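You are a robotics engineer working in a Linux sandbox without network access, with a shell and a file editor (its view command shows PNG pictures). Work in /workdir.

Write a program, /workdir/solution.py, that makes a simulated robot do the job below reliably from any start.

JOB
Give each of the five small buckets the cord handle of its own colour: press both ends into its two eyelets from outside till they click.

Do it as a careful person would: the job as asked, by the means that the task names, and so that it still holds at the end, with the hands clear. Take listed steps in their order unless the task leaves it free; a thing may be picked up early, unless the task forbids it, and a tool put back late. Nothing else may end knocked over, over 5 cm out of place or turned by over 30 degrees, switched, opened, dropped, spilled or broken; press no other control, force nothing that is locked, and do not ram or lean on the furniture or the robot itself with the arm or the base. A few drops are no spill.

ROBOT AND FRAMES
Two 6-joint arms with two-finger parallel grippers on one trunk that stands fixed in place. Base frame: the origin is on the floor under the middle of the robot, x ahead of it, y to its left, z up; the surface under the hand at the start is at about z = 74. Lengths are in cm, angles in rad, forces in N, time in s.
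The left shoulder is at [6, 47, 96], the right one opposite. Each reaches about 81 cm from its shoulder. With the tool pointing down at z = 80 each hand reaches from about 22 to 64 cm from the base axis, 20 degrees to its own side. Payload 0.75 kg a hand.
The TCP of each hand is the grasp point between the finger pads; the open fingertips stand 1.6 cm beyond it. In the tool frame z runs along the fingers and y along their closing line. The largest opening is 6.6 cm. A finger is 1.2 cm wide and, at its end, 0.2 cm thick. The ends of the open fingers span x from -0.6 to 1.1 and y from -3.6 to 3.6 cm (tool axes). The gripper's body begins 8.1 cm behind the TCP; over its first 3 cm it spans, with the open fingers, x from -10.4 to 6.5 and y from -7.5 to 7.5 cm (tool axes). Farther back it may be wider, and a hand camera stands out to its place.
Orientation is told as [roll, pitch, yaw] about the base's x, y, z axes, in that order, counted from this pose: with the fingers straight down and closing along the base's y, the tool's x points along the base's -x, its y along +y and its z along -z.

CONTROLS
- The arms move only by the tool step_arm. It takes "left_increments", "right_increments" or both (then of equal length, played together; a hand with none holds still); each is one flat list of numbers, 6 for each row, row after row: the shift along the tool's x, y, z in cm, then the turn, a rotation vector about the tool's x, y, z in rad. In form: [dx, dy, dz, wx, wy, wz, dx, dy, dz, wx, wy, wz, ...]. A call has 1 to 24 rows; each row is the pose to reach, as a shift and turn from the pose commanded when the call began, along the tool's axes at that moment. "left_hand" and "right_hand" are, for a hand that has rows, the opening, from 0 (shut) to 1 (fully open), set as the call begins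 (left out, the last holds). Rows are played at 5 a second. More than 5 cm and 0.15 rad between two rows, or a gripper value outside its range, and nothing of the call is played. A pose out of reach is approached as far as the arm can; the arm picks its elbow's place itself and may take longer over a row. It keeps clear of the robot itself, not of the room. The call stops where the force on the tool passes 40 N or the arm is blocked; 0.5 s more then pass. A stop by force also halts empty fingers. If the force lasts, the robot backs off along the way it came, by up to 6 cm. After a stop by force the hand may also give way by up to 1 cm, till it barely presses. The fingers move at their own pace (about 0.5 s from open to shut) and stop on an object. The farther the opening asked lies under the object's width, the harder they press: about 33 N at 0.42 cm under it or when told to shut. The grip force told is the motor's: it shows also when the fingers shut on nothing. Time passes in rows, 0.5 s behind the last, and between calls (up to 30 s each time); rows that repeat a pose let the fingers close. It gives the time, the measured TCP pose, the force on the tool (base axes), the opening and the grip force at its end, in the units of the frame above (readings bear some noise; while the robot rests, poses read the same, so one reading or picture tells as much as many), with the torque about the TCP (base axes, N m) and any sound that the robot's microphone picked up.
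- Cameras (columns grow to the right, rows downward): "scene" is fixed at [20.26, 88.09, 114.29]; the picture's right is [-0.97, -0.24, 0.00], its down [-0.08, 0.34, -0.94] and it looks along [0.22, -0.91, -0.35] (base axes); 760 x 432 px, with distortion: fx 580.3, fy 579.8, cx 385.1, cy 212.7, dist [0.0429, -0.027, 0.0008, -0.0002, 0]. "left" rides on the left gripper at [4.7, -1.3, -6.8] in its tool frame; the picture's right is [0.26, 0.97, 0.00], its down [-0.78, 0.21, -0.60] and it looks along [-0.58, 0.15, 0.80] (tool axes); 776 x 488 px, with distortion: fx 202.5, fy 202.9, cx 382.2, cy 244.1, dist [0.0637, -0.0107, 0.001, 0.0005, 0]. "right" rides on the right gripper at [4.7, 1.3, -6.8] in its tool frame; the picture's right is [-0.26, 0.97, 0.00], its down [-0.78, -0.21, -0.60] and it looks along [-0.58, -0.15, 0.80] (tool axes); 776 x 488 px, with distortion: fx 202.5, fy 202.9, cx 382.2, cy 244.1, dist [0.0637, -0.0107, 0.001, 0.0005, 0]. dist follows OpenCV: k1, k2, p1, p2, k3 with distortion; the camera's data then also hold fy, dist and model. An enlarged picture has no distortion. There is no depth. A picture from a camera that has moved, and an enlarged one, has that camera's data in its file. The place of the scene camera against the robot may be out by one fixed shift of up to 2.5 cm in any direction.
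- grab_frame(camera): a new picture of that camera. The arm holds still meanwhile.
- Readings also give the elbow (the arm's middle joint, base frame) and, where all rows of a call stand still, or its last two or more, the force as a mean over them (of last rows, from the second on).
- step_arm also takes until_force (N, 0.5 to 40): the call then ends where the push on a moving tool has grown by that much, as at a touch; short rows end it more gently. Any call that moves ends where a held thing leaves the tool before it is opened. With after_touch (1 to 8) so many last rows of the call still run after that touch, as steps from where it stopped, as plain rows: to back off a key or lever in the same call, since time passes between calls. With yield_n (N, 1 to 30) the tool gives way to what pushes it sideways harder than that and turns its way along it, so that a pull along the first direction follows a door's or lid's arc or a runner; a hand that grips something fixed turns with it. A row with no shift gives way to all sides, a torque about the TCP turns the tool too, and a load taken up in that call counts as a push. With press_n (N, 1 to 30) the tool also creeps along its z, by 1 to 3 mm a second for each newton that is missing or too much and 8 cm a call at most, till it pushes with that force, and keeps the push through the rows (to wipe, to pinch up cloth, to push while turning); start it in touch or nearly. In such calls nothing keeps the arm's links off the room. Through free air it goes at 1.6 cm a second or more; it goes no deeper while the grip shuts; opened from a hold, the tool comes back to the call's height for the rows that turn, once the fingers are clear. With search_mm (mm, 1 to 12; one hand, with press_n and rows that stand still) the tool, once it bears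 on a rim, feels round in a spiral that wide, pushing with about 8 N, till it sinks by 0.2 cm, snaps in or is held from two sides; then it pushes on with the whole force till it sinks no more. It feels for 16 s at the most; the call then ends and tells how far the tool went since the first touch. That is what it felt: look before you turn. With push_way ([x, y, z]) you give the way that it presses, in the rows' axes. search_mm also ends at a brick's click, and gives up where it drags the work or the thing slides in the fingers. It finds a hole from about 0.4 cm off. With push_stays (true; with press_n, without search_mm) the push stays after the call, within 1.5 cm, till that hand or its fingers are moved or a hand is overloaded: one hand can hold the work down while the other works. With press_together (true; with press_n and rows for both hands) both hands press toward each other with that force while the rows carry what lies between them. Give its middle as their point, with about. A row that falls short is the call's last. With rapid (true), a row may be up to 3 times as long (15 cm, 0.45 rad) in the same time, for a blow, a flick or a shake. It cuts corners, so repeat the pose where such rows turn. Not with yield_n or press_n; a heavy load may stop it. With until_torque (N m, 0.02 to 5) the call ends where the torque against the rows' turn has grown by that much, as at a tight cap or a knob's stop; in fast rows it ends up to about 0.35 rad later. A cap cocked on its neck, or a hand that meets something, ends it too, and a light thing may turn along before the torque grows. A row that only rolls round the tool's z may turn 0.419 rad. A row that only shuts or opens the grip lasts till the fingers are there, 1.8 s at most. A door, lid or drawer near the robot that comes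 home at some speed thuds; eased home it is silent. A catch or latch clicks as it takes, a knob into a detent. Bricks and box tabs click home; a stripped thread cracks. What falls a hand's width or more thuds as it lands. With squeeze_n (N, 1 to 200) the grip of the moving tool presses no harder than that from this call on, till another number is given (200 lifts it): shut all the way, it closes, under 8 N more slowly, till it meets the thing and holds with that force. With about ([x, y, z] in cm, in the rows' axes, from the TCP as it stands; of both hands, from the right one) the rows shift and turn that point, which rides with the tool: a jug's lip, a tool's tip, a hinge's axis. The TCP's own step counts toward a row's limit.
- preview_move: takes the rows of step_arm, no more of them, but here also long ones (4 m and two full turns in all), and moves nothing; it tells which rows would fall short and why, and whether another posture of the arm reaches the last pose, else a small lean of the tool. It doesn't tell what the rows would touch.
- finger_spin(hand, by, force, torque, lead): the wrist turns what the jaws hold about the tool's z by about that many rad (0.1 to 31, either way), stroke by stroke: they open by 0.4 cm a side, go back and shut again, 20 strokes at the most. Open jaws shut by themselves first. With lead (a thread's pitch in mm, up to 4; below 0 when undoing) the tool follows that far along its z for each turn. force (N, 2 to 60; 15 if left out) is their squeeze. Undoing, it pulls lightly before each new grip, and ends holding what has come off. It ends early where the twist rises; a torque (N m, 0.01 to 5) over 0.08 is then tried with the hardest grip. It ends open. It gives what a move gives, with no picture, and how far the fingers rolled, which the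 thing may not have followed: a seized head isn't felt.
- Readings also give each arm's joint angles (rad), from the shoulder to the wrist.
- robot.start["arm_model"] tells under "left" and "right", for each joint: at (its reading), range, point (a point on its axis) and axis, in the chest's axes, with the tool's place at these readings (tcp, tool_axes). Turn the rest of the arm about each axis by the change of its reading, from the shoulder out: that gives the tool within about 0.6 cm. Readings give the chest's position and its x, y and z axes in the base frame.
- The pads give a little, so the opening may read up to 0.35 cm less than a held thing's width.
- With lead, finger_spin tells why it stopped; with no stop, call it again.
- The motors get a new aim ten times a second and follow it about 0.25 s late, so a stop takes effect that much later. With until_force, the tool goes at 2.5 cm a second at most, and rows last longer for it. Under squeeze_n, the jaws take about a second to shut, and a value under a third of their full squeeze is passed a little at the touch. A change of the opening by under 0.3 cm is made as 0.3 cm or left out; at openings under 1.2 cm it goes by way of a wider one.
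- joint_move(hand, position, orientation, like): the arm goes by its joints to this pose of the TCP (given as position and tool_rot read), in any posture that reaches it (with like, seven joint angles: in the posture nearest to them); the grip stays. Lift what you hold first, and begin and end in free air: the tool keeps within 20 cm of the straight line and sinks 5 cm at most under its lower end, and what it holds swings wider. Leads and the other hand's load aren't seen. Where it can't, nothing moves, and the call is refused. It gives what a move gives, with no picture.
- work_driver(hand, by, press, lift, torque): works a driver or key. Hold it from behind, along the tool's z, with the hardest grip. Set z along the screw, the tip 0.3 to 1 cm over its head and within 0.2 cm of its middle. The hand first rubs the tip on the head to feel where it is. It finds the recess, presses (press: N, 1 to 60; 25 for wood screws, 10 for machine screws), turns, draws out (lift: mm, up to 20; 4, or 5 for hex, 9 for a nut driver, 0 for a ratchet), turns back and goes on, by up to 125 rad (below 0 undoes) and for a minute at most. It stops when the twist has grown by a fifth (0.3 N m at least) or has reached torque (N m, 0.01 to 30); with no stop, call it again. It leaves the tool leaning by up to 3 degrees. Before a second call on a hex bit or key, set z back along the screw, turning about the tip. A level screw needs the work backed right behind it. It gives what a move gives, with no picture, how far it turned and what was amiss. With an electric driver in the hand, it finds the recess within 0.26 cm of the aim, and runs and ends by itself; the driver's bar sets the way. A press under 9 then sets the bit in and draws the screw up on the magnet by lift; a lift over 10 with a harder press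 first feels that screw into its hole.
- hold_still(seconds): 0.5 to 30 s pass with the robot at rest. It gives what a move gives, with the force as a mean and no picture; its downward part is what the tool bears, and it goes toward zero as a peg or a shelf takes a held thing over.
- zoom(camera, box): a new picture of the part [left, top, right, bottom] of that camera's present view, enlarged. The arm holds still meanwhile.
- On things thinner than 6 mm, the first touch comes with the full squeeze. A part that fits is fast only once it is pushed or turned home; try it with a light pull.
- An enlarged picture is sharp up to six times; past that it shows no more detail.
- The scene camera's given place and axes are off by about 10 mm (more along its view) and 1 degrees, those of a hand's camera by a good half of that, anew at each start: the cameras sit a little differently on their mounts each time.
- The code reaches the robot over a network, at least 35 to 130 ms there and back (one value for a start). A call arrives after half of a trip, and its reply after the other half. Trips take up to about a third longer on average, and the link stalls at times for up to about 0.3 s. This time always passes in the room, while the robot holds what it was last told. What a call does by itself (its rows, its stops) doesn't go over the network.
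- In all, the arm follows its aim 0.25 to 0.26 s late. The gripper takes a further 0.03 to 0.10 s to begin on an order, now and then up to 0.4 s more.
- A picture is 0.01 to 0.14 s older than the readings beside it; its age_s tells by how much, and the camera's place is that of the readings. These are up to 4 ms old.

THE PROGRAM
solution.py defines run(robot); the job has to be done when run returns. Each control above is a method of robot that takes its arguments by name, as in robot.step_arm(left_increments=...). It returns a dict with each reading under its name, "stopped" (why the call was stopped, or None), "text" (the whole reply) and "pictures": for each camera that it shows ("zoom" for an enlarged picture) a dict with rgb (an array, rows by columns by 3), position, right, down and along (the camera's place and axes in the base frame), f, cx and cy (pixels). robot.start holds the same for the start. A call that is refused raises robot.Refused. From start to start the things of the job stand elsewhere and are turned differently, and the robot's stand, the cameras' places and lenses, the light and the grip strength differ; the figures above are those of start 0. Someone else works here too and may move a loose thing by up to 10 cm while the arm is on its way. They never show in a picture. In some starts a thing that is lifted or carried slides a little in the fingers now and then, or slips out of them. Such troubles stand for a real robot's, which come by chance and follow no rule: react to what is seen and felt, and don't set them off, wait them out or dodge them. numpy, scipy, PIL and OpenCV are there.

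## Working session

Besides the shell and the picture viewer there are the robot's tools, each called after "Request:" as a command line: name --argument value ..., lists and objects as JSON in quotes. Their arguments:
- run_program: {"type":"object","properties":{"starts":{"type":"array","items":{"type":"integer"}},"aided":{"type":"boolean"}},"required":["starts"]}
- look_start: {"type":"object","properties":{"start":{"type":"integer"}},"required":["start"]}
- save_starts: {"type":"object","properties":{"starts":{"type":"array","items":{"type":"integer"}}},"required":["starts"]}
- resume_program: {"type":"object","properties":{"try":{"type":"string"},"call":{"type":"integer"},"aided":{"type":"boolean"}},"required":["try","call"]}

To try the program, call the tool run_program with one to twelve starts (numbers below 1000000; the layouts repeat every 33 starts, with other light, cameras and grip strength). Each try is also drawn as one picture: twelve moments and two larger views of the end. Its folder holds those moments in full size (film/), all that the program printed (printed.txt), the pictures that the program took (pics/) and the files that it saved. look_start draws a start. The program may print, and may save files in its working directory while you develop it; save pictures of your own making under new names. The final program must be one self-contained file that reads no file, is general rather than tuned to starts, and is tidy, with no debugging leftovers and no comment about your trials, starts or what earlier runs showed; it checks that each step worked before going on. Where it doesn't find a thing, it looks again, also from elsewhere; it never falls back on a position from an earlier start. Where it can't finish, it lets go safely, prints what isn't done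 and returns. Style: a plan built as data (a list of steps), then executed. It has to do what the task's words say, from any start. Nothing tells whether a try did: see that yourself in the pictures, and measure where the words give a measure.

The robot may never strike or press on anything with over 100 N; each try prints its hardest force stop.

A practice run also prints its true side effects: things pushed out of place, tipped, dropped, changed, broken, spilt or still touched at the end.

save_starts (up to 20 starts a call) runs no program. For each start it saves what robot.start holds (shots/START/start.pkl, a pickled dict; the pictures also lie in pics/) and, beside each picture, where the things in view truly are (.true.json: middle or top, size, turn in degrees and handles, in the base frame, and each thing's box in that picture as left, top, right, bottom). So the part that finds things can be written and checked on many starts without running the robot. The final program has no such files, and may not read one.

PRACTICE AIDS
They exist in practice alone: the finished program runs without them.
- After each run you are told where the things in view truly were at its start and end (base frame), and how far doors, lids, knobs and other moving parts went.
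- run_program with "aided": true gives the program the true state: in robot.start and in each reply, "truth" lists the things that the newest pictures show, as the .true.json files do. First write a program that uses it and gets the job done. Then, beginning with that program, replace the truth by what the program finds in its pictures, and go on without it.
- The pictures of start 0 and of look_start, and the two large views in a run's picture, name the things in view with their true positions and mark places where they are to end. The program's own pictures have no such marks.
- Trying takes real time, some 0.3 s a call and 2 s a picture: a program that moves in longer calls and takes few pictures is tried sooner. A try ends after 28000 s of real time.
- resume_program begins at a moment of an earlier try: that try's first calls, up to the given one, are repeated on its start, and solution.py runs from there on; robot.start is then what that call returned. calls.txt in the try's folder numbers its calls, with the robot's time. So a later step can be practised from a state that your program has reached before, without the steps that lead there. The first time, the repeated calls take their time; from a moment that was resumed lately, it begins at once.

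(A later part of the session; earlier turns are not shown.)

```bash
cd /workdir && sed -n 1,420p src/g_job.py
```

```text
HANGING = (35, 17, 128), np.pi / 2, -0.2, -0.8
TAKING = (35, -14, 97), np.pi - 1.65, SLOPE - np.pi / 2, 0.0
ABREAST = (33, 8.5, 106), 0.0, 0.3, -0.3
LYING_SLACK = (1.2, 1.2, 0.25, 0.06, 0.2)
HANGING_SLACK = (2.0, 2.0, 1.3, 0.12, 0.15)
NEAR_SLACK = (0.45, 0.45, 0.35, 0.06, 0.1)
PRESS_FORCES = [7, 12, 15, 17, 19, 21, 23, 25]
REVERSED = [(0, 0, np.pi)]
KINKED = np.vstack([lathe([(0, 0.4)], 6), lathe([(0, 0.8)], 10)])


class Plug:
    """A cord end between the fingers, in tool axes."""

    def __init__(self, place, rot):
        self.place, self.rot = place * [1, 0, 1], axes_along(rot[:, 0] * [1, 0, 1], -UP)
        self.seated = False

    @property
    def tip(self):
        return self.place + PIN_LENGTH * self.rot[:, 0]

    @property
    def slope(self):
        return float(np.arcsin(self.rot[2, 0]))

    @property
    def fault(self):
        """Over 1 if the plug sits too ill in the fingers to be pressed home."""
        x, _, z = self.place - self.rot[:, 0]
        return max(abs(x + 0.15) / 0.42, (z - 1.0) / 0.4, (1.0 - z) / 0.8, abs(self.slope - SLOPE) / 0.18)


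def locate_plug(arm, colour, place, axes, slack, turns=(), sure=1.0):
    """The pose of a loose plug that is expected at a place, give or take some slack; unless that fit is sure, other turns are tried."""
    middle = place - axes[:, 0]
    view = arm.peer(middle, 3.0 + 4 * slack[0])
    fits = [fit_plug(view, place, axes, slack, colour)]
    for guess in (axes @ turn(rotvec) for rotvec in turns if fits[0][2] < sure):
        fits.append(fit_plug(view, middle + guess[:, 0], guess, slack, colour))
    place, axes, score = max(fits, key=lambda fit: fit[2])
    note("plug", round(score, 2), len(fits), place, axes[:, 0], "in hand", (place - arm.pose[0]) @ arm.pose[1], axes[:, 0] @ arm.pose[1])
    if score < 0.45:
        raise Trouble(f"the {colour} cord's end is not where it was")
    return np.maximum(place, [-np.inf, -np.inf, TABLE_Z + 0.1]), axes


def measure_plug(arm):
    """Looks how the plug sits in the fingers now; it may have slid or pivoted."""
    plug = arm.plug
    view = arm.view_from(arm.enlarged(arm.at(plug.place + [0.4, 0, 0]), 4.2), np.zeros(3), np.eye(3), [-arm.sign])
    place, rot, score = fit_plug(view, plug.place, plug.rot, (0.08, 0.04, 0.08, 0.05, 0.04))
    for slope in (-0.5, -0.25, 0.0, 0.2, 0.45) if score < 0.58 else ():
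        axes = held_axes(slope)
        fit = fit_plug(view, np.array([0, 0, 1.1]) + 1.1 * axes[:, 0], axes, (0.3, 0.04, 0.25, 0.12, 0.04))
        if fit[2] - 0.06 > score:
            place, rot, score = fit[0], fit[1], fit[2] - 0.06
    plug.place, plug.rot = place, rot
    note("held", arm.side, arm.plug.place, arm.plug.rot[:, 0], round(score, 2), "fault", round(arm.plug.fault, 2))


def shut_on_plug(arm, place, axes):
    at, rot = arm.pose
    arm.grip(0)
    note("shut", arm.width, arm.read("gripper_force"))
    if 0.9 < arm.width < 1.35:
        arm.plug = Plug((place - at) @ rot, rot.T @ axes)
        measure_plug(arm)
    if not arm.plug or arm.plug.fault > 2.5:
        let_go(arm)
        raise Trouble("the fingers did not get the plug properly")


def let_go(arm):
    arm.plug = None
    arm.grip(PLUG_OPENING)


def check_grips(rig):
    for arm in rig.holders():
        if arm.width < 0.75:
            raise Trouble(f"the plug has left the {arm.side} hand")


def pick_cord(scene, bucket):
    """Takes up the cord by one end: a loose one from the table, or the one that sits in the bucket already."""
    rig = scene.rig
    if bucket.seated == 2 or rig.holders():
        return
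    plan = plan_pick(scene, bucket)
    note("pick plan", plan and (round(plan[0], 1), plan[1].side, plan[2][0], plan[3:]))
    if not plan:
        raise Trouble(f"the {bucket.colour} bucket or a free end of its cord was not found")
    _, arm, end, pitch, roll = plan
    place, axes = end
    bucket.tried.append(place)
    arm.other.park()
    at, rot = plug_grasp(place, axes, pitch, roll)
    arm.travel([*at[:2], CLEAR_Z], rot, PLUG_OPENING)
    scene.map_buckets([arm.view(arm.picture())])
    for stage, (slack, turns, opening) in enumerate([(LYING_SLACK, REVERSED, None), (NEAR_SLACK, (), None), (NEAR_SLACK, (), 2.2)]):
        at, rot = plug_grasp(place, axes, pitch, roll)
        if hand_gap(scene, arm, at, rot, but=bucket if bucket.seated else None) < -0.4:
            raise Trouble(f"there is no room for the hand at the {bucket.colour} cord's end")
        arm.go(at - (1.8, 1.8, 0.8 * abs(roll) - 0.03)[stage] * rot[:, 2] + (3.2, 0, 0)[stage] * UP, rot, opening, pace=2.5)
        place, axes = locate_plug(arm, bucket.colour, place, axes, slack, turns)
        if not stage:
            bucket.close_seen.append((place, axes))
            if axes[:, 0] @ end[1][:, 0] < 0:
                raise Trouble(f"the {bucket.colour} cord's end points the other way")
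            pitch, roll = (plan_grasp(scene, bucket, (place, axes), arm) or plan)[-2:]
    for _ in range(2):
        error = (place - arm.at(GRASP)) @ arm.pose[1] * [1, 1, arm.read("contact_force")[2] < 6]
        if (np.abs(error) < [0.2, 0.4, 0.25]).all():
            break
        rig.nudge({arm: (GRASP, arm.at(GRASP + error))})
        place, axes = locate_plug(arm, bucket.colour, place, axes, NEAR_SLACK)
    arm.unload()
    shut_on_plug(arm, place, axes)
    arm.plug.seated = bool(bucket.seated)
    arm.rise(CLEAR_Z, pace=1.5)
    check_grips(rig)
    bucket.taken, bucket.ends, bucket.close_seen, bucket.tried, bucket.cord = True, [], [], [], np.zeros((0, 3))
    arm.park()
    check_grips(rig)


def sight_bucket(scene, bucket, arm):
    """Takes a close look at a bucket for its place and, while its eyelets are empty, for its turn."""
    options = []
    for angle, pitch in product(np.arange(16) * np.pi / 8, (0.15, 0.4)):
        rot = facing(angle + np.pi, pitch)
        place = bucket.place + 10 * heading(angle) + 11 * UP - rot @ (arm.mount[0] * [0, -1, 0])
        options.append((0.3 * arm.strain(place, rot) + crowding(hand_gap(scene, arm, place, rot), 6, 3), angle, place, rot))
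    looked = []
    for _ in range(3):
        choice = cheapest((cost + 4 * np.sin(angle - bucket.angle) ** 2 + sum(12 * np.cos(angle - old) ** 4 for old in looked), angle, *pose)
                          for cost, angle, *pose in options)
        if not choice:
            break
        looked.append(choice[1])
        arm.travel(*choice[2:], Arm.WIDE)
        view = arm.peer(bucket.place, 20)
        rim = locate_rim(view, bucket.place, 3.5)
        if not rim or scene.buckets[wall_colours(view, rim[0]).argmax()] is not bucket:
            continue
        score, _, axes = find_eyelet(view, *rim)
        note("sight", bucket.colour, *rim, "eye", round(score, 2), axes is not None and round(bearing(axes[:, 0]), 2))
        bucket.stands_at(rim[0])
        if bucket.seated:
            return
        if score > 0.6:
            bucket.angle = bearing(axes[:, 0])
            return
    raise Trouble(f"the {bucket.colour} bucket is not where it was")


def carry(scene, bucket, arm, grasp, way):
    """Takes a bucket by its wall and carries it just above the table."""
    offset, side, pitch = grasp
    place, rot = wall_grasp(bucket.place, bucket.angle + offset, side, pitch)
    arm.travel(place - 4 * rot[:, 2], rot, WALL_OPENING)
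    rim = locate_rim(arm.view(arm.picture()), bucket.place, 1.8)
    if not rim:
        raise Trouble(f"the {bucket.colour} bucket is not where it was")
    centre = rim[0]
    arm.go(*wall_grasp(centre, bucket.angle + offset, side, pitch), pace=1.0)
    arm.grip(0)
    note("shut", arm.width)
    if not 0.04 < arm.width < 0.45:
        raise Trouble(f"the fingers did not get the {bucket.colour} bucket's wall")
    (place, rot), angle, turned = arm.pose, bucket.angle, bucket.turned
    arm.load = place[2]
    arm.go(place + 3 * UP, rot, pace=1.0)
    for goal, swing in way:
        if arm.width < 0.04:
            raise Trouble(f"the {bucket.colour} bucket has slipped from the fingers")
        spin = turn(swing * UP)
        arm.go(np.r_[goal[:2], centre[2] + 3] + spin @ (place - centre), spin @ rot, pace=1.8)
        bucket.stands_at(goal)
        bucket.angle, bucket.turned = angle + swing, turned + swing
    set_down(arm)


def set_down(arm):
    """Lowers a carried bucket to the height at which it was taken, and lets go."""
    (place, rot), level, arm.load = arm.pose, arm.load, None
    if arm.width > 0.04:
        arm.go([*place[:2], level + 0.1], rot, pace=0.6)
    arm.grip(WALL_OPENING)
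    arm.go(arm.at([0, 0, -4]), rot, pace=1.5)


def bring_bucket(scene, bucket):
    rig = scene.rig
    if bucket.seated or stands_ready(scene, bucket):
        return
    for arm in rig.free_arms():
        if np.linalg.norm((bucket.place - arm.shoulder)[:2]) > 71 or bucket.troubles > 1 and arm.sign * bucket.place[1] < 0:
            take_hanging_end(scene, arm, bucket.colour)
    if not rig.free_arms():
        leave_end_hanging(rig.left if bucket.place[1] > 0 else rig.right)
    arm = rig.free_arms()[0]
    scene.look_again(MIDDLE_VIEWS)
    sight_bucket(scene, bucket, arm)
    bucket.home = bucket.home or (bucket.place, bucket.angle)
    spot = plan_work_spot(scene, bucket)
    note("spot", spot)
    if not spot:
        raise Trouble(f"there is no room to work on the {bucket.colour} bucket")
    _, goal, angle, bucket.roll = spot
    swing = (angle - bucket.angle) % np.pi
    plan = plan_carry(scene, bucket, [arm], goal, {swing: 0.5 * swing, swing - np.pi: 0.5 * (np.pi - swing)})
    note("carry plan", plan and (plan[0], plan[2:]))
    if not plan:
        raise Trouble(f"the {bucket.colour} bucket cannot be brought")
    carry(scene, bucket, *plan[1:])
    sight_bucket(scene, bucket, arm)
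    bucket.allowance = press_cost(scene, bucket, goal, angle, bucket.roll) + 6
    if not stands_ready(scene, bucket):
        raise Trouble(f"the {bucket.colour} bucket does not stand as it should")


def hold_abreast(rig):
    """Brings both hands, with the cord between them, side by side over the table."""
    low = {arm: arm.raised(CLEAR_Z + 6) for arm in rig.arms if arm.pose[0][2] < CLEAR_Z}
    if low:
        rig.drive(low, pace=2.0)
    rig.go({arm: arm.mirrored(ABREAST) for arm in rig.arms}, pace=2.5)


def leave_end_hanging(arm):
    """Takes one hand's end of the cord to where it would hang, and lets go of it."""
    place, rot = arm.mirrored(TAKING)
    hold_abreast(arm.rig)
    arm.rig.go({arm: (place - rot @ GRASP + 1.5 * UP, rot), arm.other: arm.other.mirrored(HANGING)}, pace=2.5)
    let_go(arm)
    arm.go(place - 10 * rot[:, 2], rot, Arm.WIDE, pace=2.0)


def take_hanging_end(scene, arm, colour):
    """One hand holds the cord up high, and this one takes the plug that dangles from it."""
    rig = scene.rig
    place, level = arm.mirrored(TAKING)
    arm.rise(place[2] + 1)
    rig.go({arm: (place - 10 * level[:, 2], level), arm.other: arm.other.mirrored(HANGING)}, pace=3.0)
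    arm.grip(Arm.WIDE)
    rig.wait(2.5)
    check_grips(rig)
    place, axes = locate_plug(arm, colour, place, axes_along(-UP, level[:, 2]), HANGING_SLACK, KINKED, 0.6)
    for back in (3.5, 0.0):
        grasp = plan_hanging_grasp(scene, arm, place, axes, level[:, 2])
        if not grasp:
            raise Trouble(f"the {colour} cord's end hangs too crooked to be taken")
        arm.go(place - grasp[1] @ (GRASP + [0, 0, back - 0.1]), grasp[1], 3.4, least=5)
        place, axes = locate_plug(arm, colour, place, axes, np.multiply(NEAR_SLACK, 1 + back / 4), 0.7 * KINKED[:6], 0.55)
    for _ in range(3):
        if (np.abs((place - arm.at(GRASP - [0, 0, 0.1])) @ arm.pose[1]) < [0.16, 0.4, 0.2]).all():
            break
        rig.nudge({arm: (GRASP - [0, 0, 0.1], place)})
        place, axes = locate_plug(arm, colour, place, axes, NEAR_SLACK)
    shut_on_plug(arm, place, axes)
    hold_abreast(rig)
    check_grips(rig)


def take_both_ends(scene, bucket):
    """Gets a plug into each hand, and takes anew one that sits badly."""
    rig = scene.rig
    if bucket.seated == 2:
        return
    for allowed in (0.7, 0.9, 1.1, 1.3):
        for arm in rig.free_arms():
            take_hanging_end(scene, arm, bucket.colour)
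        for arm in rig.arms:
            measure_plug(arm)
        worst = max(rig.loose_holders(), key=lambda arm: arm.plug.fault)
        if worst.plug.fault < allowed:
            return
        leave_end_hanging(worst)
    raise Trouble("the plugs keep sitting badly in the fingers")


def eyelet_view(arm, place, span):
    view = arm.peer(place, span)
    at, rot = arm.pose
    view.hide(at + (arm.plug.place + 1.06 * lathe(PLUG_BODY + PLUG_BARB, 12) @ arm.plug.rot.T) @ rot.T)
    return view


def sight_eyelets(arms, eyes, search, least=0.35):
    """Renews the pose of the open eyelet that each hand expects. Returns the hands that see none."""
    blind = []
    for arm in arms:
        view = eyelet_view(arm, eyes[arm][0], 3.0 + 1.8 * search)
        slack = (0.3 * min(search, 2) + 0.05,) * 3 + (0.05 if search > 2 else 0.003, 0.02 + 0.06 * search)
        place, axes, edges = fit_eyelet(view, *eyes[arm], search, slack)
        note("eyelet", arm.side, place, axes[:, 0], edges, round(eyelet_score(view, place[None], axes)[0], 2), "rel", (place - arm.at(arm.plug.tip)) @ axes)
        if edges >= 15 and eyelet_score(view, place[None], axes)[0] > least:
            too_near = 0.02 * max(np.linalg.norm(place - view.place) - 12, 0)
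            eyes[arm] = place + too_near * unit(place - view.place), axes_along(axes[:, 0])
        else:
            blind.append(arm)
    return blind


def pin_pose(arm, eye, roll, offset=(0, 0, 0)):
    """The tool's pose with its pin in line with an eyelet, at some offset in the eyelet's axes."""
    place, axes = eye
    rot = plug_grasp(place, -axes, np.clip(arm.plug.slope, 0.0, 0.45), roll)[1]
    return place + axes @ offset - rot @ arm.plug.tip, rot


def come_round(arms, eyes, roll, back, height):
    """Takes each loose pin to the robot's side of its eyelet, so that the cord hangs clear of the bucket.

    A hand that moves alone goes to the side that it leans to, or its body would meet the other's.
    """
    if len(arms) == 1 and arms[0].sign * roll < 0:
        back = -3.0 * (height > 5)
    offsets = {arm: [-PIN_LENGTH, 0, max(2 * (height - 8), 0.25)] if arm.plug.seated else [1.4, arm.sign * back, height] for arm in arms}
    arms[0].rig.go({arm: pin_pose(arm, eyes[arm], roll, offsets[arm]) for arm in arms}, pace=2.0)
    check_grips(arms[0].rig)


def follow_bucket(scene, bucket, eyes):
    """Notes where the bucket has got to, which must still suit both hands."""
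    if not bucket.seated:
        (left, left_axes), (right, right_axes) = (eyes[arm] for arm in scene.rig.arms)
        bucket.stands_at((left + right) / 2)
        bucket.angle = bearing(left_axes[:, 0] - right_axes[:, 0])
        if not stands_ready(scene, bucket):
            raise Trouble(f"the {bucket.colour} bucket has slid from its place")


def find_eyelets(scene, bucket, eyes):
    """Each hand looks for its eyelet over the edge of its fingers; the one tells where the other must be."""
    blind = arms = scene.rig.loose_holders()
    for height, search in ((8.0, 2.4), (11.0, 4.0)):
        if blind:
            come_round(arms, eyes, bucket.roll, 7.0, height)
            blind = sight_eyelets(blind, eyes, search, 0.5)
        if len(blind) == 1 and len(arms) == 2:
            place, axes = eyes[blind[0].other]
            eyes[blind[0]] = place - 2 * EYE_OUT * axes[:, 0], axes * [-1, -1, 1]
        follow_bucket(scene, bucket, eyes)
    if blind:
        bucket.allowance = None
        raise Trouble(f"an eyelet of the {bucket.colour} bucket was not found")
    come_round(arms, eyes, bucket.roll, 6.5, 1.5)


def before(eye, gap):
    """The place to aim a pin at; it is a hair above the eyelet's middle, as the hand sinks when it pushes."""
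    return eye[0] + eye[1] @ [gap, 0, 0.04]


def pin_offset(arm, eye, gap=0.0, aside=0.0):
    return (arm.at(arm.plug.tip + aside * arm.peep) - before(eye, gap)) @ eye[1]


def line_up(scene, bucket, eyes):
    """Brings the loose pins to where they go in straight while the shoulders rest. Returns the hands that see no eyelet from there."""
    arms, goals = scene.rig.loose_holders(), {}
    for _ in range(2):
        for arm in arms:
            place, rot = pin_pose(arm, eyes[arm], bucket.roll)
            goals[arm] = arm.shifted(arm.reach(place, rot), arm.plug.tip, 1.4 * eyes[arm][1][:, 0] - rot @ arm.peep, Arm.WITHOUT_SHOULDER)
        scene.rig.drive(goals, pace=1.0, least=5)
        blind = sight_eyelets(arms, eyes, 1.2, 0.58)
        follow_bucket(scene, bucket, eyes)
        if blind or all(np.linalg.norm(pin_offset(arm, eyes[arm], 1.4, 1)) < 0.5 for arm in arms):
            break
    return blind


def aim_pins(rig, eyes):
    """Brings each loose pin close before its hole, with a last look on the way."""
    arms = rig.loose_holders()
    for arm in arms:
        measure_plug(arm)
        if arm.plug.fault > 1.2:
            raise Trouble(f"the plug has shifted in the {arm.side} hand")
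    for gap, aside in [(1.1, 1), (0.85, 1), (0.45, 0)] + [(0.25 if len(arms) == 2 else 0.15, 0)] * 5:
        astray = [arm for arm in arms if (np.abs(pin_offset(arm, eyes[arm], gap, aside)) > [0.1, 0.07, 0.07]).any()]
        if astray:
            rig.nudge({arm: (arm.plug.tip + aside * arm.peep, before(eyes[arm], gap)) for arm in astray})
        if gap == 0.85:
            sight_eyelets(arms, eyes, 0.3)


def enter_holes(rig, eyes):
    """Sets the loose pins in; two go in at one stroke, or they would fling the light bucket aside.

    Tells by how much each pin misses, as far as the cameras can see it.
    """
    arms, routes, misses = rig.loose_holders(), {}, []
    was = [pin_offset(arm, eyes[arm]) for arm in arms]  # DEV
    for arm in arms:
        way = arm.shifted(arm.joints, arm.plug.tip, before(eyes[arm], -0.35) - arm.at(arm.plug.tip), Arm.WITHOUT_SHOULDER) - arm.joints
        start = arm.joints + arm.trim + arm.lead(arm.joints, 0.8 * np.tanh(way / 0.003))
        routes[arm] = [arm.chain(start + part * way)[:2] for part in ((1.8, 1, 1) if len(arms) == 2 else (0.2, 0.5, 0.8, 1.2))]
    rig.play(routes)
    for arm in arms:
        tip = arm.at(arm.plug.tip)
        distance, score, shown = find_washer(eyelet_view(arm, tip, 4.0), tip, eyes[arm][1], 1.3)
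        if score > 8 or shown > 14:
            misses.append(distance if score > 8 else np.inf)
    note("ENTER", len(arms) - 1, [round(min(float(miss), 1.4), 2) for miss in misses], was, [pin_offset(arm, eyes[arm]) for arm in arms])
    return misses


def spread(rig, eyes):
    """How far the two pins together stand before their eyelets; it is negative once they are in."""
    return sum(pin_offset(arm, eyes[arm])[0] for arm in rig.arms)


def squeeze(rig, eyes, forces, enough):
```

```bash
cd /workdir && sed -n 420,645p src/g_job.py
```

```text
def squeeze(rig, eyes, forces, enough):
    """Presses the plugs toward each other with growing force till that is enough, then eases off."""
    base = {arm: arm.inverse(*arm.aim) for arm in rig.arms}
    lean = {arm: -arm.GIVE * (eyes[arm][1][:, 0] @ arm.jacobian(arm.joints, arm.plug.tip)[:3]) for arm in rig.arms}
    for step, force in zip(np.diff([0, *forces]), forces):
        rig.play({arm: arm.route(base[arm] + force * lean[arm], max(3, step // 2)) for arm in rig.arms})
        note("squeeze", force, [(pin_offset(arm, eyes[arm]).round(2), (arm.read("contact_force") @ eyes[arm][1]).round()) for arm in rig.arms])
        if enough() or spread(rig, eyes) < -2.2:
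            break
    rig.play({arm: arm.route(base[arm] + 5 * lean[arm], 4) for arm in rig.arms})


def back_off(rig, eyes, distance):
    """Draws the loose plugs back by this much in all. Tells how far they gave."""
    arms, was = rig.loose_holders(), spread(rig, eyes)
    rig.nudge({arm: (arm.plug.tip, arm.at(arm.plug.tip) + eyes[arm][1] @ [distance / len(arms), 0, 0.05]) for arm in arms}, rows=5)
    note("BACK", distance, round(was, 2), round(spread(rig, eyes) - was, 2))
    return spread(rig, eyes) - was


def tell_seated(scene, bucket, eyes):
    """Finds out which one of the two plugs has gone home: it has an eyelet round it, while the other faces an open one."""
    def ringed(arm):
        face = arm.at(arm.plug.place)
        _, score, shown = find_washer(eyelet_view(arm, face, 4.0), face, eyes[arm][1], 0.3)
        return score - 0.5 * shown

    likely, bucket.seated = max(scene.rig.arms, key=ringed), 1
    for fast in (likely, likely.other, likely):
        fast.plug.seated, fast.other.plug.seated, bucket.angle = True, False, bearing(eyes[fast][1][:, 0])
        note("FAST", fast.side)
        if not line_up(scene, bucket, eyes):
            break
    eyes[fast] = fast.at(fast.plug.place), eyes[fast][1]


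def press_once(scene, bucket, eyes):
    """One go at the holes. Plugs count as home when they have clicked, stayed in under a light pull and been pressed tight again."""
    rig = scene.rig
    arms, rig.clicks = rig.loose_holders(), 0
    misses = enter_holes(rig, eyes)
    beside = [miss for miss in misses if miss > 0.19]
    if rig.clicks or not beside or len(beside) < len(misses) and beside[0] < 0.7:
        squeeze(rig, eyes, PRESS_FORCES[:5 + bucket.squeezes], lambda: rig.clicks >= max(len(arms) - len(beside), 1))
        bucket.squeezes += bool(misses and not rig.clicks)
        note("RESULT", bucket.colour, rig.clicks)
    tight = spread(rig, eyes)
    if rig.clicks >= len(arms) and back_off(rig, eyes, 0.7) < 0.42:
        squeeze(rig, eyes, PRESS_FORCES[3:], lambda: spread(rig, eyes) < tight + 0.04)
        note("HOME", round(tight, 2), round(spread(rig, eyes) - tight, 2), rig.clicks, [(arm.read("contact_force") @ eyes[arm][1]).round() for arm in rig.arms])
        bucket.seated = 2
    elif rig.clicks:
        back_off(rig, eyes, 1.6)
        for arm in arms:
            eyes[arm] = arm.at(arm.plug.tip) - 1.4 * eyes[arm][1][:, 0], eyes[arm][1]
        if len(arms) == 2:
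            tell_seated(scene, bucket, eyes)
    else:
        back_off(rig, eyes, 1.6 * len(arms))


def press_ends_in(scene, bucket):
    rig = scene.rig
    if bucket.seated == 2:
        return
    loose = rig.loose_holders()[0]
    spot = bucket.seated and plan_work_spot(scene, bucket, [loose.sign * WORK_ROLL])
    if spot:
        bucket.place, bucket.angle, bucket.roll = spot[1], spot[2] - np.pi * (loose is rig.left), spot[3]
    eyes = {arm: bucket.eyelet([0, arm.sign, 0]) for arm in rig.arms}
    come_round(rig.arms, eyes, bucket.roll, 6.0, 15.0)
    if bucket.seated:
        come_round(rig.arms, eyes, bucket.roll, 7.0, 8.0)
    for attempt in range(10):
        if not attempt or line_up(scene, bucket, eyes):
            find_eyelets(scene, bucket, eyes)
            line_up(scene, bucket, eyes)
        aim_pins(rig, eyes)
        press_once(scene, bucket, eyes)
        if bucket.seated == 2:
            return
        check_grips(rig)
    raise Trouble(f"the {bucket.colour} cord's pins keep missing the holes")


def release_ends(scene, bucket):
    rig = scene.rig
    arms = rig.holders()
    for arm in arms:
        arm.plug = None
    if arms:
        rig.play({arm: [arm.aim] * 4 for arm in arms}, PLUG_OPENING)
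        rig.go({arm: (arm.at([1.0, 0, -5]), arm.pose[1]) for arm in arms}, pace=1.5)
        rig.go({arm: (arm.at([6.0, 0, -7]), arm.pose[1]) for arm in arms})


def move_to_rest(scene, bucket):
    spot = plan_rest_spot(scene, bucket)
    home, angle = bucket.home or (bucket.place, bucket.angle)
    swing = (angle - bucket.angle) % np.pi
    swings = {way + extra: 8 * abs(extra) + abs(wrap(bucket.turned + way)) for way in (swing, swing - np.pi) for extra in (0, -0.4, 0.4)}
    plan = spot and plan_carry(scene, bucket, scene.rig.arms, spot[1], swings)
    note("back plan", spot and spot[1] - home, plan and (plan[0], plan[1].side, plan[2:]))
    if plan:
        plan[1].other.park()
        sight_bucket(scene, bucket, plan[1])
        bucket.home = bucket.home or (bucket.place, bucket.angle)
        plan = plan_carry(scene, bucket, [plan[1]], spot[1], swings)
    if not plan:
        raise Trouble(f"the {bucket.colour} bucket cannot be put aside")
    carry(scene, bucket, *plan[1:])
    sight_bucket(scene, bucket, plan[1])


def make_room(scene, bucket):
    """Moves a bucket aside if it keeps the hands from both ends of this one's cord."""
    plan = plan_pick(scene, bucket)
    if not bucket.ends or plan and plan[0] < 30:
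        return
    near = [other for other in scene.standing() if min(np.linalg.norm(other.place - place) for place, _ in bucket.ends) < 22]
    spots = {other: plan_rest_spot(scene, other) for other in near}
    choice = cheapest((spot[0], other) for other, spot in spots.items() if spot)
    note("room", plan and plan[0], pick_costs(scene), {other.colour: spot for other, spot in spots.items()})
    if choice and choice[0] < pick_costs(scene) - 5:
        move_to_rest(scene, choice[1])


def put_back(scene, bucket):
    if bucket.home and (np.linalg.norm(bucket.place - bucket.home[0]) > 4.2 or abs(np.sin(bucket.angle - bucket.home[1])) > 0.45):
        scene.look_again(CORD_VIEWS)
        move_to_rest(scene, bucket)


def lay_down(scene, bucket):
    """Lowers what the hands hold to a free part of the table, and lets go."""
    rig = scene.rig
    if len(rig.holders()) == 2:
        leave_end_hanging(rig.loose_holders()[0])
    for arm in rig.holders():
        arm.other.park()
        arm.park()
        places = plan_grid((scene.near + 6, 8), (42, 36), 1.0, RIM_Z).reshape(-1, 3) * [1, arm.sign, 1]
        centre = places[standing_costs(scene, bucket if arm.plug.seated else None, places).argmin()]
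        rot = facing(-arm.sign * np.pi / 2, SLOPE)
        if arm.plug.seated:
            bucket.place, bucket.angle = centre, arm.sign * np.pi / 2
        for aside, height in ((7.3, 22), (7.3, 0.2)) if arm.plug.seated else ((0, 22), (5, -8)):
            arm.go(centre + [0, arm.sign * aside, height], rot, pace=2.0)
    release_ends(scene, bucket)


def recover(scene, bucket):
    """Brings the hands into a known state after a trouble, and looks at the table again."""
    rig = scene.rig
    rig.wait(0.5)
    for arm in rig.arms:
        if arm.load is not None:
            set_down(arm)
        if arm.width < (0.75 if arm.plug else 2.0):
            let_go(arm)
    if bucket.seated == 2 or bucket.seated and rig.holders() == rig.loose_holders():
        release_ends(scene, bucket)
    if len(rig.holders()) == 2:
        hold_abreast(rig)
    else:
        bucket.taken = bool(rig.holders() or bucket.seated)
        for arm in rig.free_arms() + rig.holders():
            arm.park()
        scene.look_again(varied(BUCKET_VIEWS + CORD_VIEWS + (SIDE_VIEWS if bucket.troubles > 1 else []), bucket.troubles))


STEPS = [make_room, pick_cord, bring_bucket, take_both_ends, press_ends_in, release_ends, put_back]
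MOST_TROUBLES = 9


def make_plan(scene):
    """All steps for each bucket, beginning with the cords that are easiest to get at; buckets that stood aside go home last."""
    def difficulty(bucket):
        plan = plan_pick(scene, bucket)
        return plan[0] + 0.2 * abs(plan[2][0][1]) if plan else np.inf

    buckets = sorted(scene.buckets, key=difficulty)
    return [(step, bucket) for bucket in buckets for step in STEPS] + [(put_back, bucket) for bucket in buckets]


def mend_plan(scene, plan, bucket):
    """The plan after a trouble: this bucket's steps again, at once or after the others', or none if it is given up."""
    others = [entry for entry in plan if entry[1] is not bucket]
    again = [(step, bucket) for step in STEPS]
    if bucket.troubles > MOST_TROUBLES + 2:
        return [] if scene.rig.holders() else others
    if bucket.troubles > MOST_TROUBLES:
        return [(step, bucket) for step in (recover, lay_down, put_back)] + others
    if scene.rig.holders() and not bucket.seated and bucket.troubles % 4 == 0:
        return [(step, bucket) for step in (recover, lay_down, recover)] + again + others
    if scene.rig.holders() or bucket.troubles % 2:
        return [(recover, bucket)] + again + others
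    return [(recover, bucket)] + others + again


def execute(scene, plan):
    while plan:
        step, bucket = plan.pop(0)
        checkpoint(scene, bucket.colour + "_" + step.__name__, [(step, bucket)] + plan)
        try:
            step(scene, bucket)
        except (Trouble, scene.rig.robot.Refused) as trouble:
            note("TROUBLE", bucket.colour, step.__name__, trouble)
            bucket.troubles += 1
            plan = mend_plan(scene, plan, bucket)


def wind_up(scene):
    """Lets go, takes both hands clear and tells what is not done."""
    for arm in scene.rig.arms:
        with suppress(Trouble, scene.rig.robot.Refused):
            if arm.plug or arm.load:
                let_go(arm)
            arm.park()
    for bucket in scene.buckets:
        if bucket.seated < 2:
            print(f"Not done: the {bucket.colour} bucket's handle has {bucket.seated} of its 2 ends in.")
```

```bash
cd /workdir && cat src/f_plan.py src/e_survey.py
```

```text
FINGER_SECTIONS = [(1.6, -0.55, 0.55, 0.25), (0.3, -1.0, 0.8, 0.8), (-1.0, -1.4, 1.05, 1.35), (-2.0, -1.8, 1.4, 2.0),
                   (-3.0, -2.1, 1.7, 2.6), (-4.5, -2.7, 2.1, 3.6), (-6.3, -3.3, 2.3, 4.0)]
HAND_BOXES = [((-3, -7.5, -11), (3, 7.5, -8.1)), ((-10.5, -2.5, -14), (-3, 2.5, -10)), ((3, -3, -12), (7, 3, -6.3))]
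TRUNK_FRONT, TRUNK_TOP = 17.3, 90.0
PLUG_OPENING, WALL_OPENING = 2.8, 2.8
WORK_ROLL = 0.25


def hand_points(opening):
    """Points all over the fingers and the gripper's body, in tool axes."""
    fingers = [(x, side * (opening / 2 + thick * share), z) for z, back, front, thick in FINGER_SECTIONS
               for side in (-1, 1) for x, share in ((back, 0.3), (0, 1), (front, 1))]
    return np.vstack([fingers] + [list(product(*(np.linspace(a, b, int((b - a) / 2) + 2) for a, b in zip(*box)))) for box in HAND_BOXES])


OPEN_HAND, SHUT_HAND = hand_points(PLUG_OPENING), hand_points(1.0)


def crowding(gap, wanted=2.0, least=0.4):
    return np.inf if gap < least else 2 * max(0.0, wanted - gap) ** 2


def cheapest(options):
    """The option whose first item, its cost, is lowest; None if none is possible."""
    return min((option for option in options if np.isfinite(option[0])), key=lambda option: option[0], default=None)


def gaps(scene, points, but=None):
    """How far points keep from the buckets and from what stands behind them."""
    x, y, z = np.moveaxis(points, -1, 0)
    gap = np.interp(y, *scene.far) - x + 0.25 * (z - TABLE_Z)
    for bucket in scene.standing(but):
        gap = np.minimum(gap, np.maximum(np.hypot(x - bucket.place[0], y - bucket.place[1]) - RIM_RADIUS, z - RIM_Z - RIM_ROLL))
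        for side in (-7.5, 7.5) if bucket.seated else ():
            plug = bucket.place + side * heading(bucket.angle)
            gap = np.minimum(gap, np.maximum(np.hypot(x - plug[0], y - plug[1]) - 1.2, z - RIM_Z))
    return gap


def hand_gap(scene, arm, place, rot, hand=OPEN_HAND, but=None):
    """The room round a hand, which also has to keep off the robot's trunk and out of the other arm's corner."""
    points = place + hand @ rot.T
    trunk = np.maximum(points[:, 0] - TRUNK_FRONT, points[:, 2] - TRUNK_TOP)
    return min(gaps(scene, points, but).min(), trunk.min(), (arm.sign * points[:, 1]).min() + 32)


def plan_grasp(scene, bucket, end, arm):
    """The best way for a hand to take a cord end from above: cost, pitch, roll."""
    options = []
    for pitch, roll in product((SLOPE, 0.1, 0.3), (0, -0.15, 0.15, -0.3, 0.3, -0.42, 0.42)):
        place, rot = plug_grasp(*end, pitch, roll)
        cost = arm.strain(place, rot) + 0.1 * sum(arm.strain([*place[:2], level], rot) for level in np.linspace(CLEAR_Z, place[2] + 5, 3))
        cost += crowding(hand_gap(scene, arm, place, rot, but=bucket if bucket.seated else None))
        options.append((cost + 10 * abs(pitch - SLOPE) + 25 * roll ** 2, pitch, roll))
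    return cheapest(options)


def plan_pick(scene, bucket):
    """The best end of a bucket's cord to take: cost, arm, end, pitch, roll."""
    if bucket.place is None:
        return None
    options, ends = [], bucket.ends
    if bucket.seated:
        place, axes = bucket.eyelet(heading(bucket.angle))
        ends = [(place, axes * [-1, -1, 1])]
    strange = np.vstack([other.cord for other in scene.buckets if other is not bucket])
    for end, arm in product(ends, scene.rig.arms):
        local = (strange - end[0]) @ end[1] + [1.0, 0, 0]
        clutter = min(12.0, 0.2 * np.sum((np.abs(local) < [1.3, 1.9, 3.0]).all(1)))
        handover = np.clip(arm.sign * bucket.place[1], 0, 8)
        failures = sum(np.linalg.norm(place - end[0]) < 2.5 for place in bucket.tried)
        grasp = plan_grasp(scene, bucket, end, arm)
        if grasp:
            options.append((grasp[0] + clutter + handover + 10 * failures, arm, end, *grasp[1:]))
    return cheapest(options)


def plan_hanging_grasp(scene, arm, place, axes, toward):
    """The best way for a hand that comes along a direction to take a hanging plug: cost, tool axes."""
    options = []
    for spin, slope in product((0, -0.4, 0.4, -0.8, 0.8), (SLOPE, 0.1, 0.3)):
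        rot = axes_along(-axes[:, 0], toward) @ turn([spin, 0, 0]) @ turn([0, -slope, 0])
        cost = arm.strain(place - rot @ GRASP, rot) + crowding(hand_gap(scene, arm, place - rot @ GRASP, rot), least=-1.0)
        options.append((cost + 8 * abs(spin) + 40 * abs(slope - SLOPE), rot))
    return cheapest(options)


def plug_grasp(place, axes, pitch, roll):
    """The tool's pose for holding a plug that has its front face at a place."""
    rot = facing(bearing(axes[:, 0]), pitch + np.arcsin(axes[2, 0]), roll)
    return place - rot @ GRASP, rot


def standing_costs(scene, bucket, places):
    """How ill each place suits a bucket: near an edge, near other buckets, or on cords."""
    room = gaps(scene, places, bucket) - RIM_RADIUS
    edge = np.minimum.reduce([places[:, 0] - scene.near, places[:, 1] - scene.sides[0], scene.sides[1] - places[:, 1]]) - FOOT_RADIUS
    costs = np.where((room < 0.8) | (edge < 1.5), np.inf, 2 * np.maximum(2 - room, 0) ** 2 + 0.3 * np.maximum(5 - edge, 0) ** 2)
    for other in scene.buckets:
        if len(other.cord):
            under = np.clip((FOOT_RADIUS + 2 - cdist(places[:, :2], other.cord[:, :2])) / 1.5, 0, 1)
            costs += np.minimum(0.15 * under.sum(1), 6)
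        for place, axes in other.ends:
            costs += 15 * np.clip(FOOT_RADIUS + 2.6 - np.linalg.norm((places - place + 0.7 * axes[:, 0])[:, :2], axis=1), 0, 2)
    return costs


def pick_costs(scene):
    """How hard it is to get at all the cords that still lie on the table."""
    plans = [plan_pick(scene, bucket) for bucket in scene.buckets if bucket.ends]
    return sum(min(plan[0], 60) if plan else 60 for plan in plans)


def plan_rest_spot(scene, bucket):
    """A place for a bucket near its home, but out of the way of the cords still to be taken: cost, place."""
    was = bucket.place, bucket.angle
    home, bucket.angle = bucket.home or was
    places = home + plan_grid((-18, -16), (4.1, 16.1), 2.0, 0).reshape(-1, 3)
    costs = standing_costs(scene, bucket, places) + np.linalg.norm(places - home, axis=1)
    for side in (-9, 9) if bucket.seated else ():
        costs += 2 * np.maximum(2.5 - gaps(scene, places + side * heading(bucket.angle) - 3 * UP, bucket), 0) ** 2
    bucket.place = home + [100, 0, 0]
    best, least = (np.inf,), pick_costs(scene)
    for index in np.argsort(costs)[:60]:
        if costs[index] + least < best[0]:
            bucket.place = places[index]
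            best = cheapest([best, (costs[index] + pick_costs(scene), places[index])])
    bucket.place, bucket.angle = was
    return cheapest([best])


def press_cost(scene, bucket, centre, angle, roll):
    """How ill a bucket's place and turn suit the two hands at its eyelets."""
    cost = 0.0
    for arm in scene.rig.arms:
        outward = arm.sign * heading(angle % np.pi)
        place, rot = plug_grasp(centre + EYE_OUT * outward - EYE_DROP * UP, axes_along(-outward), SLOPE, roll)
        cost += arm.strain(place, rot) + max(abs(outward[0]) - 0.5, 0) ** 2 * 150
        cost += 12 * (arm.sign * roll < 0) * max(abs(arm.peep[1]) - abs(arm.other.peep[1]) - 0.3, 0)
        if np.isfinite(cost):
            loop = place + np.array([3.5 * outward, 6 * outward]) - UP
            cost += crowding(min(hand_gap(scene, arm, place + 2 * outward, rot, but=bucket), gaps(scene, loop, bucket).min()))
    return cost


def stands_ready(scene, bucket):
    """Whether a bucket has been brought and still stands fit for pressing."""
    if bucket.allowance: note("ready?", bucket.place, bucket.angle, press_cost(scene, bucket, bucket.place, bucket.angle, bucket.roll), bucket.allowance)
    return bool(bucket.allowance) and bucket.place[0] > scene.near + FOOT_RADIUS and (
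        press_cost(scene, bucket, bucket.place, bucket.angle, bucket.roll) < bucket.allowance)


def plan_work_spot(scene, bucket, rolls=(-WORK_ROLL, WORK_ROLL)):
    """Where both hands can best get at a bucket's eyelets: cost, place, angle, roll of the hands."""
    places = plan_grid((scene.near + 6, -21), (55, 21.1), 1.0, RIM_Z).reshape(-1, 3)
    costs = standing_costs(scene, bucket, places) + 0.004 * places[:, 1] ** 2
    best = (np.inf,)
    for index in np.argsort(costs):
        for skew, roll in product((0, -0.3, 0.3), rolls):
            cost, pose = costs[index] + 15 * skew ** 2, (places[index], np.pi / 2 + skew, roll)
            if cost < best[0]:
                best = cheapest([best, (cost + press_cost(scene, bucket, *pose), *pose)]) or best
    return cheapest([best])


def plan_way(scene, bucket, goal, swing):
    """A bucket's way between the others, by one corner: cost, and the places and turns at the corner and the end."""
    corners = plan_grid((scene.near + 5, scene.sides[0] + 6), (58, scene.sides[1] - 6), 2.0, RIM_Z).reshape(-1, 1, 3)
    corners = np.vstack([corners, [[(bucket.place + goal) / 2]]])
    parts = np.linspace(0, 1, 21)[1:, None]
    path = np.hstack([bucket.place + parts * (corners - bucket.place), corners + parts * (goal - corners)])
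    length = np.linalg.norm(corners - bucket.place, axis=2) + np.linalg.norm(corners - goal, axis=2)
    room = gaps(scene, path, bucket) - RIM_RADIUS
    least = min(0.5, gaps(scene, bucket.place, bucket) - RIM_RADIUS - 0.1)
    costs = np.where(room.min(1) < least, np.inf, 0.05 * length[:, 0] + 3 * (np.maximum(2.5 - room, 0) ** 2).mean(1))
    options = []
    for share in (0.5, 0.0, 1.0):
        angles = bucket.angle + swing * np.r_[share * parts[:, 0], share + (1 - share) * parts[:, 0]]
        lobes = 7.5 * np.array([heading(angle) for angle in angles])
        plugs = np.minimum(gaps(scene, path + lobes, bucket), gaps(scene, path - lobes, bucket))
        total = costs + 3 * bool(bucket.seated) * (np.maximum(2.5 - plugs, 0) ** 2).mean(1)
        options.append((total.min(), [(corners[total.argmin(), 0], share * swing), (goal, swing)]))
    return options


def wall_grasp(centre, angle, side, pitch):
    """The tool's pose for holding a bucket by its wall."""
    return centre + 5.8 * heading(angle) - 0.7 * UP, facing(angle + side * np.pi / 2, pitch, side * 0.12)


def plan_carry(scene, bucket, arms, goal, swings):
    """The best way to carry a bucket to a place, turning it by one of some angles: cost, arm, grasp, way."""
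    best = (np.inf,)
    for swing, (base, way), arm in ((s, way, arm) for s in swings for way in plan_way(scene, bucket, goal, s) for arm in arms):
        for offset, side, pitch in product((0.7, 1.1, 1.57, 2.05, 2.45, -0.7, -1.1, -1.57, -2.05, -2.45), (-1, 1), (0.0, 0.25, 0.5)):
            cost, rolls = base + swings[swing] + 2 * abs(pitch - 0.25), []
            for (centre, turned), hand in zip([(bucket.place, 0.0)] + way, (OPEN_HAND, SHUT_HAND, OPEN_HAND)):
                if cost >= best[0]:
                    break
                place, rot = wall_grasp(centre, bucket.angle + offset + turned, side, pitch)
                cost += 0.6 * arm.strain(place, rot) + 0.2 * arm.strain([*place[:2], CLEAR_Z], rot)
                if cost < best[0]:
                    cost += crowding(hand_gap(scene, arm, place, rot, hand, bucket))
                    rolls.append(arm.sign * (arm.posture(place, rot) @ [-1, 0, 0, 0, 0, 1]) - turned)
            if cost < best[0] and np.ptp(rolls) < np.pi:
                best = cost, arm, (offset, side, pitch), way
    return cheapest([best])


BUCKET_VIEWS = [((40, 32, 103), 0.0, 0.45, 0.0), ((42, 10, 103), 0.0, 0.45, 0.0)]
CORD_VIEWS = [((34, 8, 103), 0.0, 0.0, 0.0), ((34, 38, 103), 0.0, 0.0, 0.0)]
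MIDDLE_VIEWS = [((34, 6, 103), -0.4, 0.0, 0.0)]
SIDE_VIEWS = [((37, 52, 102), 0.0, 0.0, 0.0), ((42, 38, 98), -1.6, 0.0, 0.0), ((42, 12, 98), -1.6, 0.0, 0.0), ((42, 24, 98), 1.3, 0.0, 0.0)]


def varied(poses, attempt):
    """The same viewpoints, shifted and turned a little otherwise for each attempt."""
    return [(np.add(place, [0, 5 * np.sin(attempt) ** 2, 2 * np.sin(2 * attempt)]), yaw + 0.25 * np.sin(4 * attempt), *rest) for place, yaw, *rest in poses]


class Bucket:
    """What is known of one bucket and of the cord of its colour."""

    def __init__(self, colour):
        self.colour = colour
        self.place, self.angle, self.home, self.turned = None, 0.0, None, 0.0
        self.roll, self.allowance = 0.0, None
        self.ends, self.close_seen, self.tried, self.cord = [], [], [], np.zeros((0, 3))
        self.taken, self.seated, self.squeezes, self.troubles = False, 0, 0, 0

    def stands_at(self, place):
        self.place = np.r_[place[:2], RIM_Z]

    def eyelet(self, toward):
        """Place and axes of the eyelet that faces most nearly along a direction."""
        outward = heading(self.angle) * np.sign(heading(self.angle) @ toward)
        return self.place + EYE_OUT * outward - EYE_DROP * UP, axes_along(outward)


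def wood_tint(views):
    """The table's own colour in this camera."""
    grid = plan_grid((30, -40), (50, 40), 0.5, TABLE_Z)
    tints = np.vstack([tint(sample(v.rgb, v.pixels(grid)))[v.clear(v.pixels(grid))] for v in views])
    return np.median(tints[tints[:, 1] > 0.15], 0)


def peep_offset(arm, picture):
    """How far beside a held pin an eyelet has to be, for this camera to see it through the slit between the fingers."""
    view, rot = arm.view_from(picture, np.zeros(3), np.eye(3), width=1.12), held_axes(SLOPE)
    view.hide(GRASP + lathe(PLUG_BODY + PLUG_BARB, 12) @ rot.T)
    offsets = np.arange(-1.6, 1.61, 0.1)[:, None] * [0, 1, 0]
    shares = view.clear(view.pixels(GRASP + offsets[:, None] + lathe([(1.8, HOLE_RADIUS), (1.8, EYE_RADIUS)]) @ rot.T)).mean(1)
    note("peep", arm.side, arm.mount[0], shares.max(), offsets[(np.minimum(shares, 0.8) - 0.15 * np.abs(offsets[:, 1])).argmax()])
    return offsets[(np.minimum(shares, 0.8) - 0.15 * np.abs(offsets[:, 1])).argmax()]


def group_labels(places, distance):
    if len(places) < 2:
        return np.zeros(len(places), int)
    return fcluster(linkage(np.array(places)[:, :2], "average"), distance, "distance") - 1


def plug_middle(place, axes):
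    return place - axes[:, 0]


def rims_in(view):
    fits = [fit_rim(view, centre, radius) for centre, radius in find_rims(view)]
    return [(centre, axis) for centre, axis, share in fits if share > 0.6]


def calibrate(rig, shots):
    """Finds the joint errors with which all views agree on where the buckets stand."""
    sightings = []
    for arm, picture, joints in shots:
        place, rot = arm.pose_at(joints)
        sightings += [(arm, joints, rot.T @ (centre - place), rot.T @ axis, centre) for centre, axis in rims_in(arm.view(picture, joints))]
    if len(sightings) < 5:
        raise Trouble("too few buckets were seen")
    seen = np.array([sighting[4] for sighting in sightings])
    groups = group_labels(seen, 7)

    def misfit(x):
        rig.left.bias, rig.right.bias = x[:6], x[6:12]
        errors = [x[:12] / np.tile([0.02, 0.02, 0.02, 0.04, 0.04, 0.06], 2)]
        for (arm, joints, centre, axis, _), group in zip(sightings, groups):
            place, rot = arm.pose_at(joints)
            rim = np.r_[x[12 + 2 * group:14 + 2 * group], RIM_Z]
            errors += [(place + rot @ centre - rim) / (0.1 + 0.005 * np.linalg.norm(centre)), (rot @ axis)[:2] / 0.02]
        return np.concatenate(errors)

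    start = np.r_[np.zeros(12), np.ravel([seen[groups == group, :2].mean(0) for group in range(groups.max() + 1)])]
    misfit(least_squares(misfit, least_squares(misfit, start, loss="soft_l1").x, loss="cauchy", f_scale=1.5).x)


class Scene:
    """The table and the things on it, as last seen."""

    def __init__(self, rig):
        self.rig = rig
        self.buckets = [Bucket(colour) for colour in TINTS]
        self.near, self.sides, self.far = None, None, None

    def standing(self, but=None):
        return [bucket for bucket in self.buckets if bucket.place is not None and bucket is not but]

    def shoot(self, poses):
        shots = []
        for arm in self.rig.free_arms():
            arm.other.park()
            for pose in poses:
                arm.travel(*arm.mirrored(pose), Arm.WIDE)
                shots.append((arm, arm.picture(), arm.joints))
        return shots

    def survey(self, attempt):
        """Calibrates both hands and maps the table."""
        shots = self.shoot(varied(BUCKET_VIEWS + CORD_VIEWS + SIDE_VIEWS, attempt))
        for arm in self.rig.arms:
            own = [(picture, joints) for owner, picture, joints in shots if owner is arm]
            arm.mount = fit_mount([picture for picture, _ in own], *arm.mount, arm.width)
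            arm.wood, arm.peep = wood_tint([arm.view(*shot) for shot in own]), peep_offset(arm, own[0][0])
        calibrate(self.rig, shots)
        views = [arm.view(picture, joints) for arm, picture, joints in shots]
        self.map_buckets(views)
        self.map_edges([self.hide_buckets(view) for view in views])
        self.map_cords(views)

    def look_again(self, poses):
        views = [arm.view(picture, joints) for arm, picture, joints in self.shoot(poses)]
        self.map_buckets(views)
        self.map_cords([self.hide_buckets(view) for view in views])

    def map_edges(self, views):
        grid = plan_grid((12, -80), (82, 80), 0.5, TABLE_Z)
        votes = np.zeros(grid.shape[:2])
        for view in views:
            pixels = view.pixels(grid)
            wooden = (tint(sample(view.rgb, pixels)) - view.wood > 0.6 * GREY).all(-1)
            votes += view.clear(pixels) * (wooden - 0.5) * unit(view.place - grid)[..., 2] ** 4
        wooden = np.sign(votes)
        near = np.cumsum(wooden[:70, 80:-80].mean(1)).argmin()
        across_table = np.cumsum(wooden[near + 4:near + 50].mean(0) - 0.05)
        self.near, self.sides = grid[near, 0, 0], grid[0, [across_table[:160].argmin(), 160 + across_table[160:].argmax()], 1]
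        ends = grid[near + np.cumsum(wooden[near:] + 0.1, 0).argmax(0), 0, 0]
        on_table = (grid[0, :, 1] > self.sides[0] + 4) & (grid[0, :, 1] < self.sides[1] - 4)
        self.far = grid[0, on_table, 1], ndimage.minimum_filter(ndimage.median_filter(ends[on_table], 25), 9)

    def map_buckets(self, views):
        """Renews the buckets' places. A rim is told by the colour under it and by which bucket stood there."""
        sightings = [(centre, wall_colours(view, centre), np.linalg.norm(centre - view.place) ** -3)
                     for view in views for centre, _ in rims_in(view) if abs(centre[2] - RIM_Z) < 1.3]
        if not sightings:
            return
        centres, colours, weights = map(np.array, zip(*sightings))
        groups = group_labels(centres, 7)
        members = [groups == group for group in range(groups.max() + 1)]
        places = np.array([np.average(centres[member], 0, weights[member]) for member in members])
        votes = np.array([colours[member].sum(0) / (colours[member].sum() + 0.04) for member in members])
        for vote, bucket in zip(votes.T, self.buckets):
            if bucket.place is not None:
                moved = np.linalg.norm(places - bucket.place, axis=1)
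                vote += (1.0 * (moved < 3.5) - 0.6 * (moved > 13)) / np.sqrt([member.sum() for member in members])
        for group, index in zip(*linear_sum_assignment(-np.maximum(votes, 0.35))):
            if votes[group, index] > 0.35:
                self.buckets[index].stands_at(places[group])

    def hide_buckets(self, view):
        """Marks what the buckets cover in a view, so that their walls are not taken for cords."""
        for bucket in self.standing():
            outline = np.vstack([circle(bucket.place, RIM_RADIUS + 0.5, 16)[0], circle(bucket.place - RIM_HEIGHT * UP, FOOT_RADIUS + 0.6, 16)[0]])
            view.hide(outline)
        return view

    def map_cords(self, views):
        """Renews what is known of the loose cords, as far as these views show the table."""
        low, high = (self.near - 1, self.sides[0] + 1), (max(bucket.place[0] for bucket in self.standing()) + 4, self.sides[1] - 1)
        grid = plan_grid(low, high, 0.2, TABLE_Z + 0.3)

        def steepness(points):
            return np.array([view.clear(view.pixels(points)) * unit(view.place - points)[..., 2] for view in views])

        steep = steepness(grid)
        steepest = steep > np.maximum(0.5, steep.max(0) - 0.02)
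        for bucket in (bucket for bucket in self.buckets if not bucket.taken):
            lying, found = np.zeros(grid.shape[:2], bool), []
            for view, own in zip(views, steepest):
                match = view.match(bucket.colour)
                lying |= (sample(match, view.pixels(grid)) > 0.4) & own
                found += find_plugs(view, match, np.maximum(low, view.place[:2] - 30), np.minimum(high, view.place[:2] + 30))
            found = [end for end in found if bucket.colour != "black" or plug_middle(*end[1:])[0] > self.near + 1.2]
            found += [(0.41 if steepness(place[None]).max() > 0.8 else 0.7, place, axes) for place, axes in bucket.ends]
            groups = group_labels([plug_middle(*end[1:]) for end in found], 1.6)
            ends = [[end for end, label in zip(found, groups) if label == group] for group in set(groups)]
            ends.sort(key=lambda sightings: -sum((score - 0.4) ** 2 for score, _, _ in sightings))
            bucket.ends = [max(sightings, key=lambda end: end[0])[1:] for sightings in ends[:2]]
            bucket.ends = [next((close for close in bucket.close_seen[::-1] if np.linalg.norm(plug_middle(*close) - plug_middle(*end)) < 1.2
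                                 and abs(close[1][:, 0] @ end[1][:, 0]) > 0.9), end) for end in bucket.ends]
            unseen = bucket.cord[steepness(bucket.cord).max(0) < 0.5] if len(bucket.cord) else bucket.cord
            bucket.cord = np.vstack([grid[lying & (grid[..., 0] > self.near + 1.5)], unseen])
```

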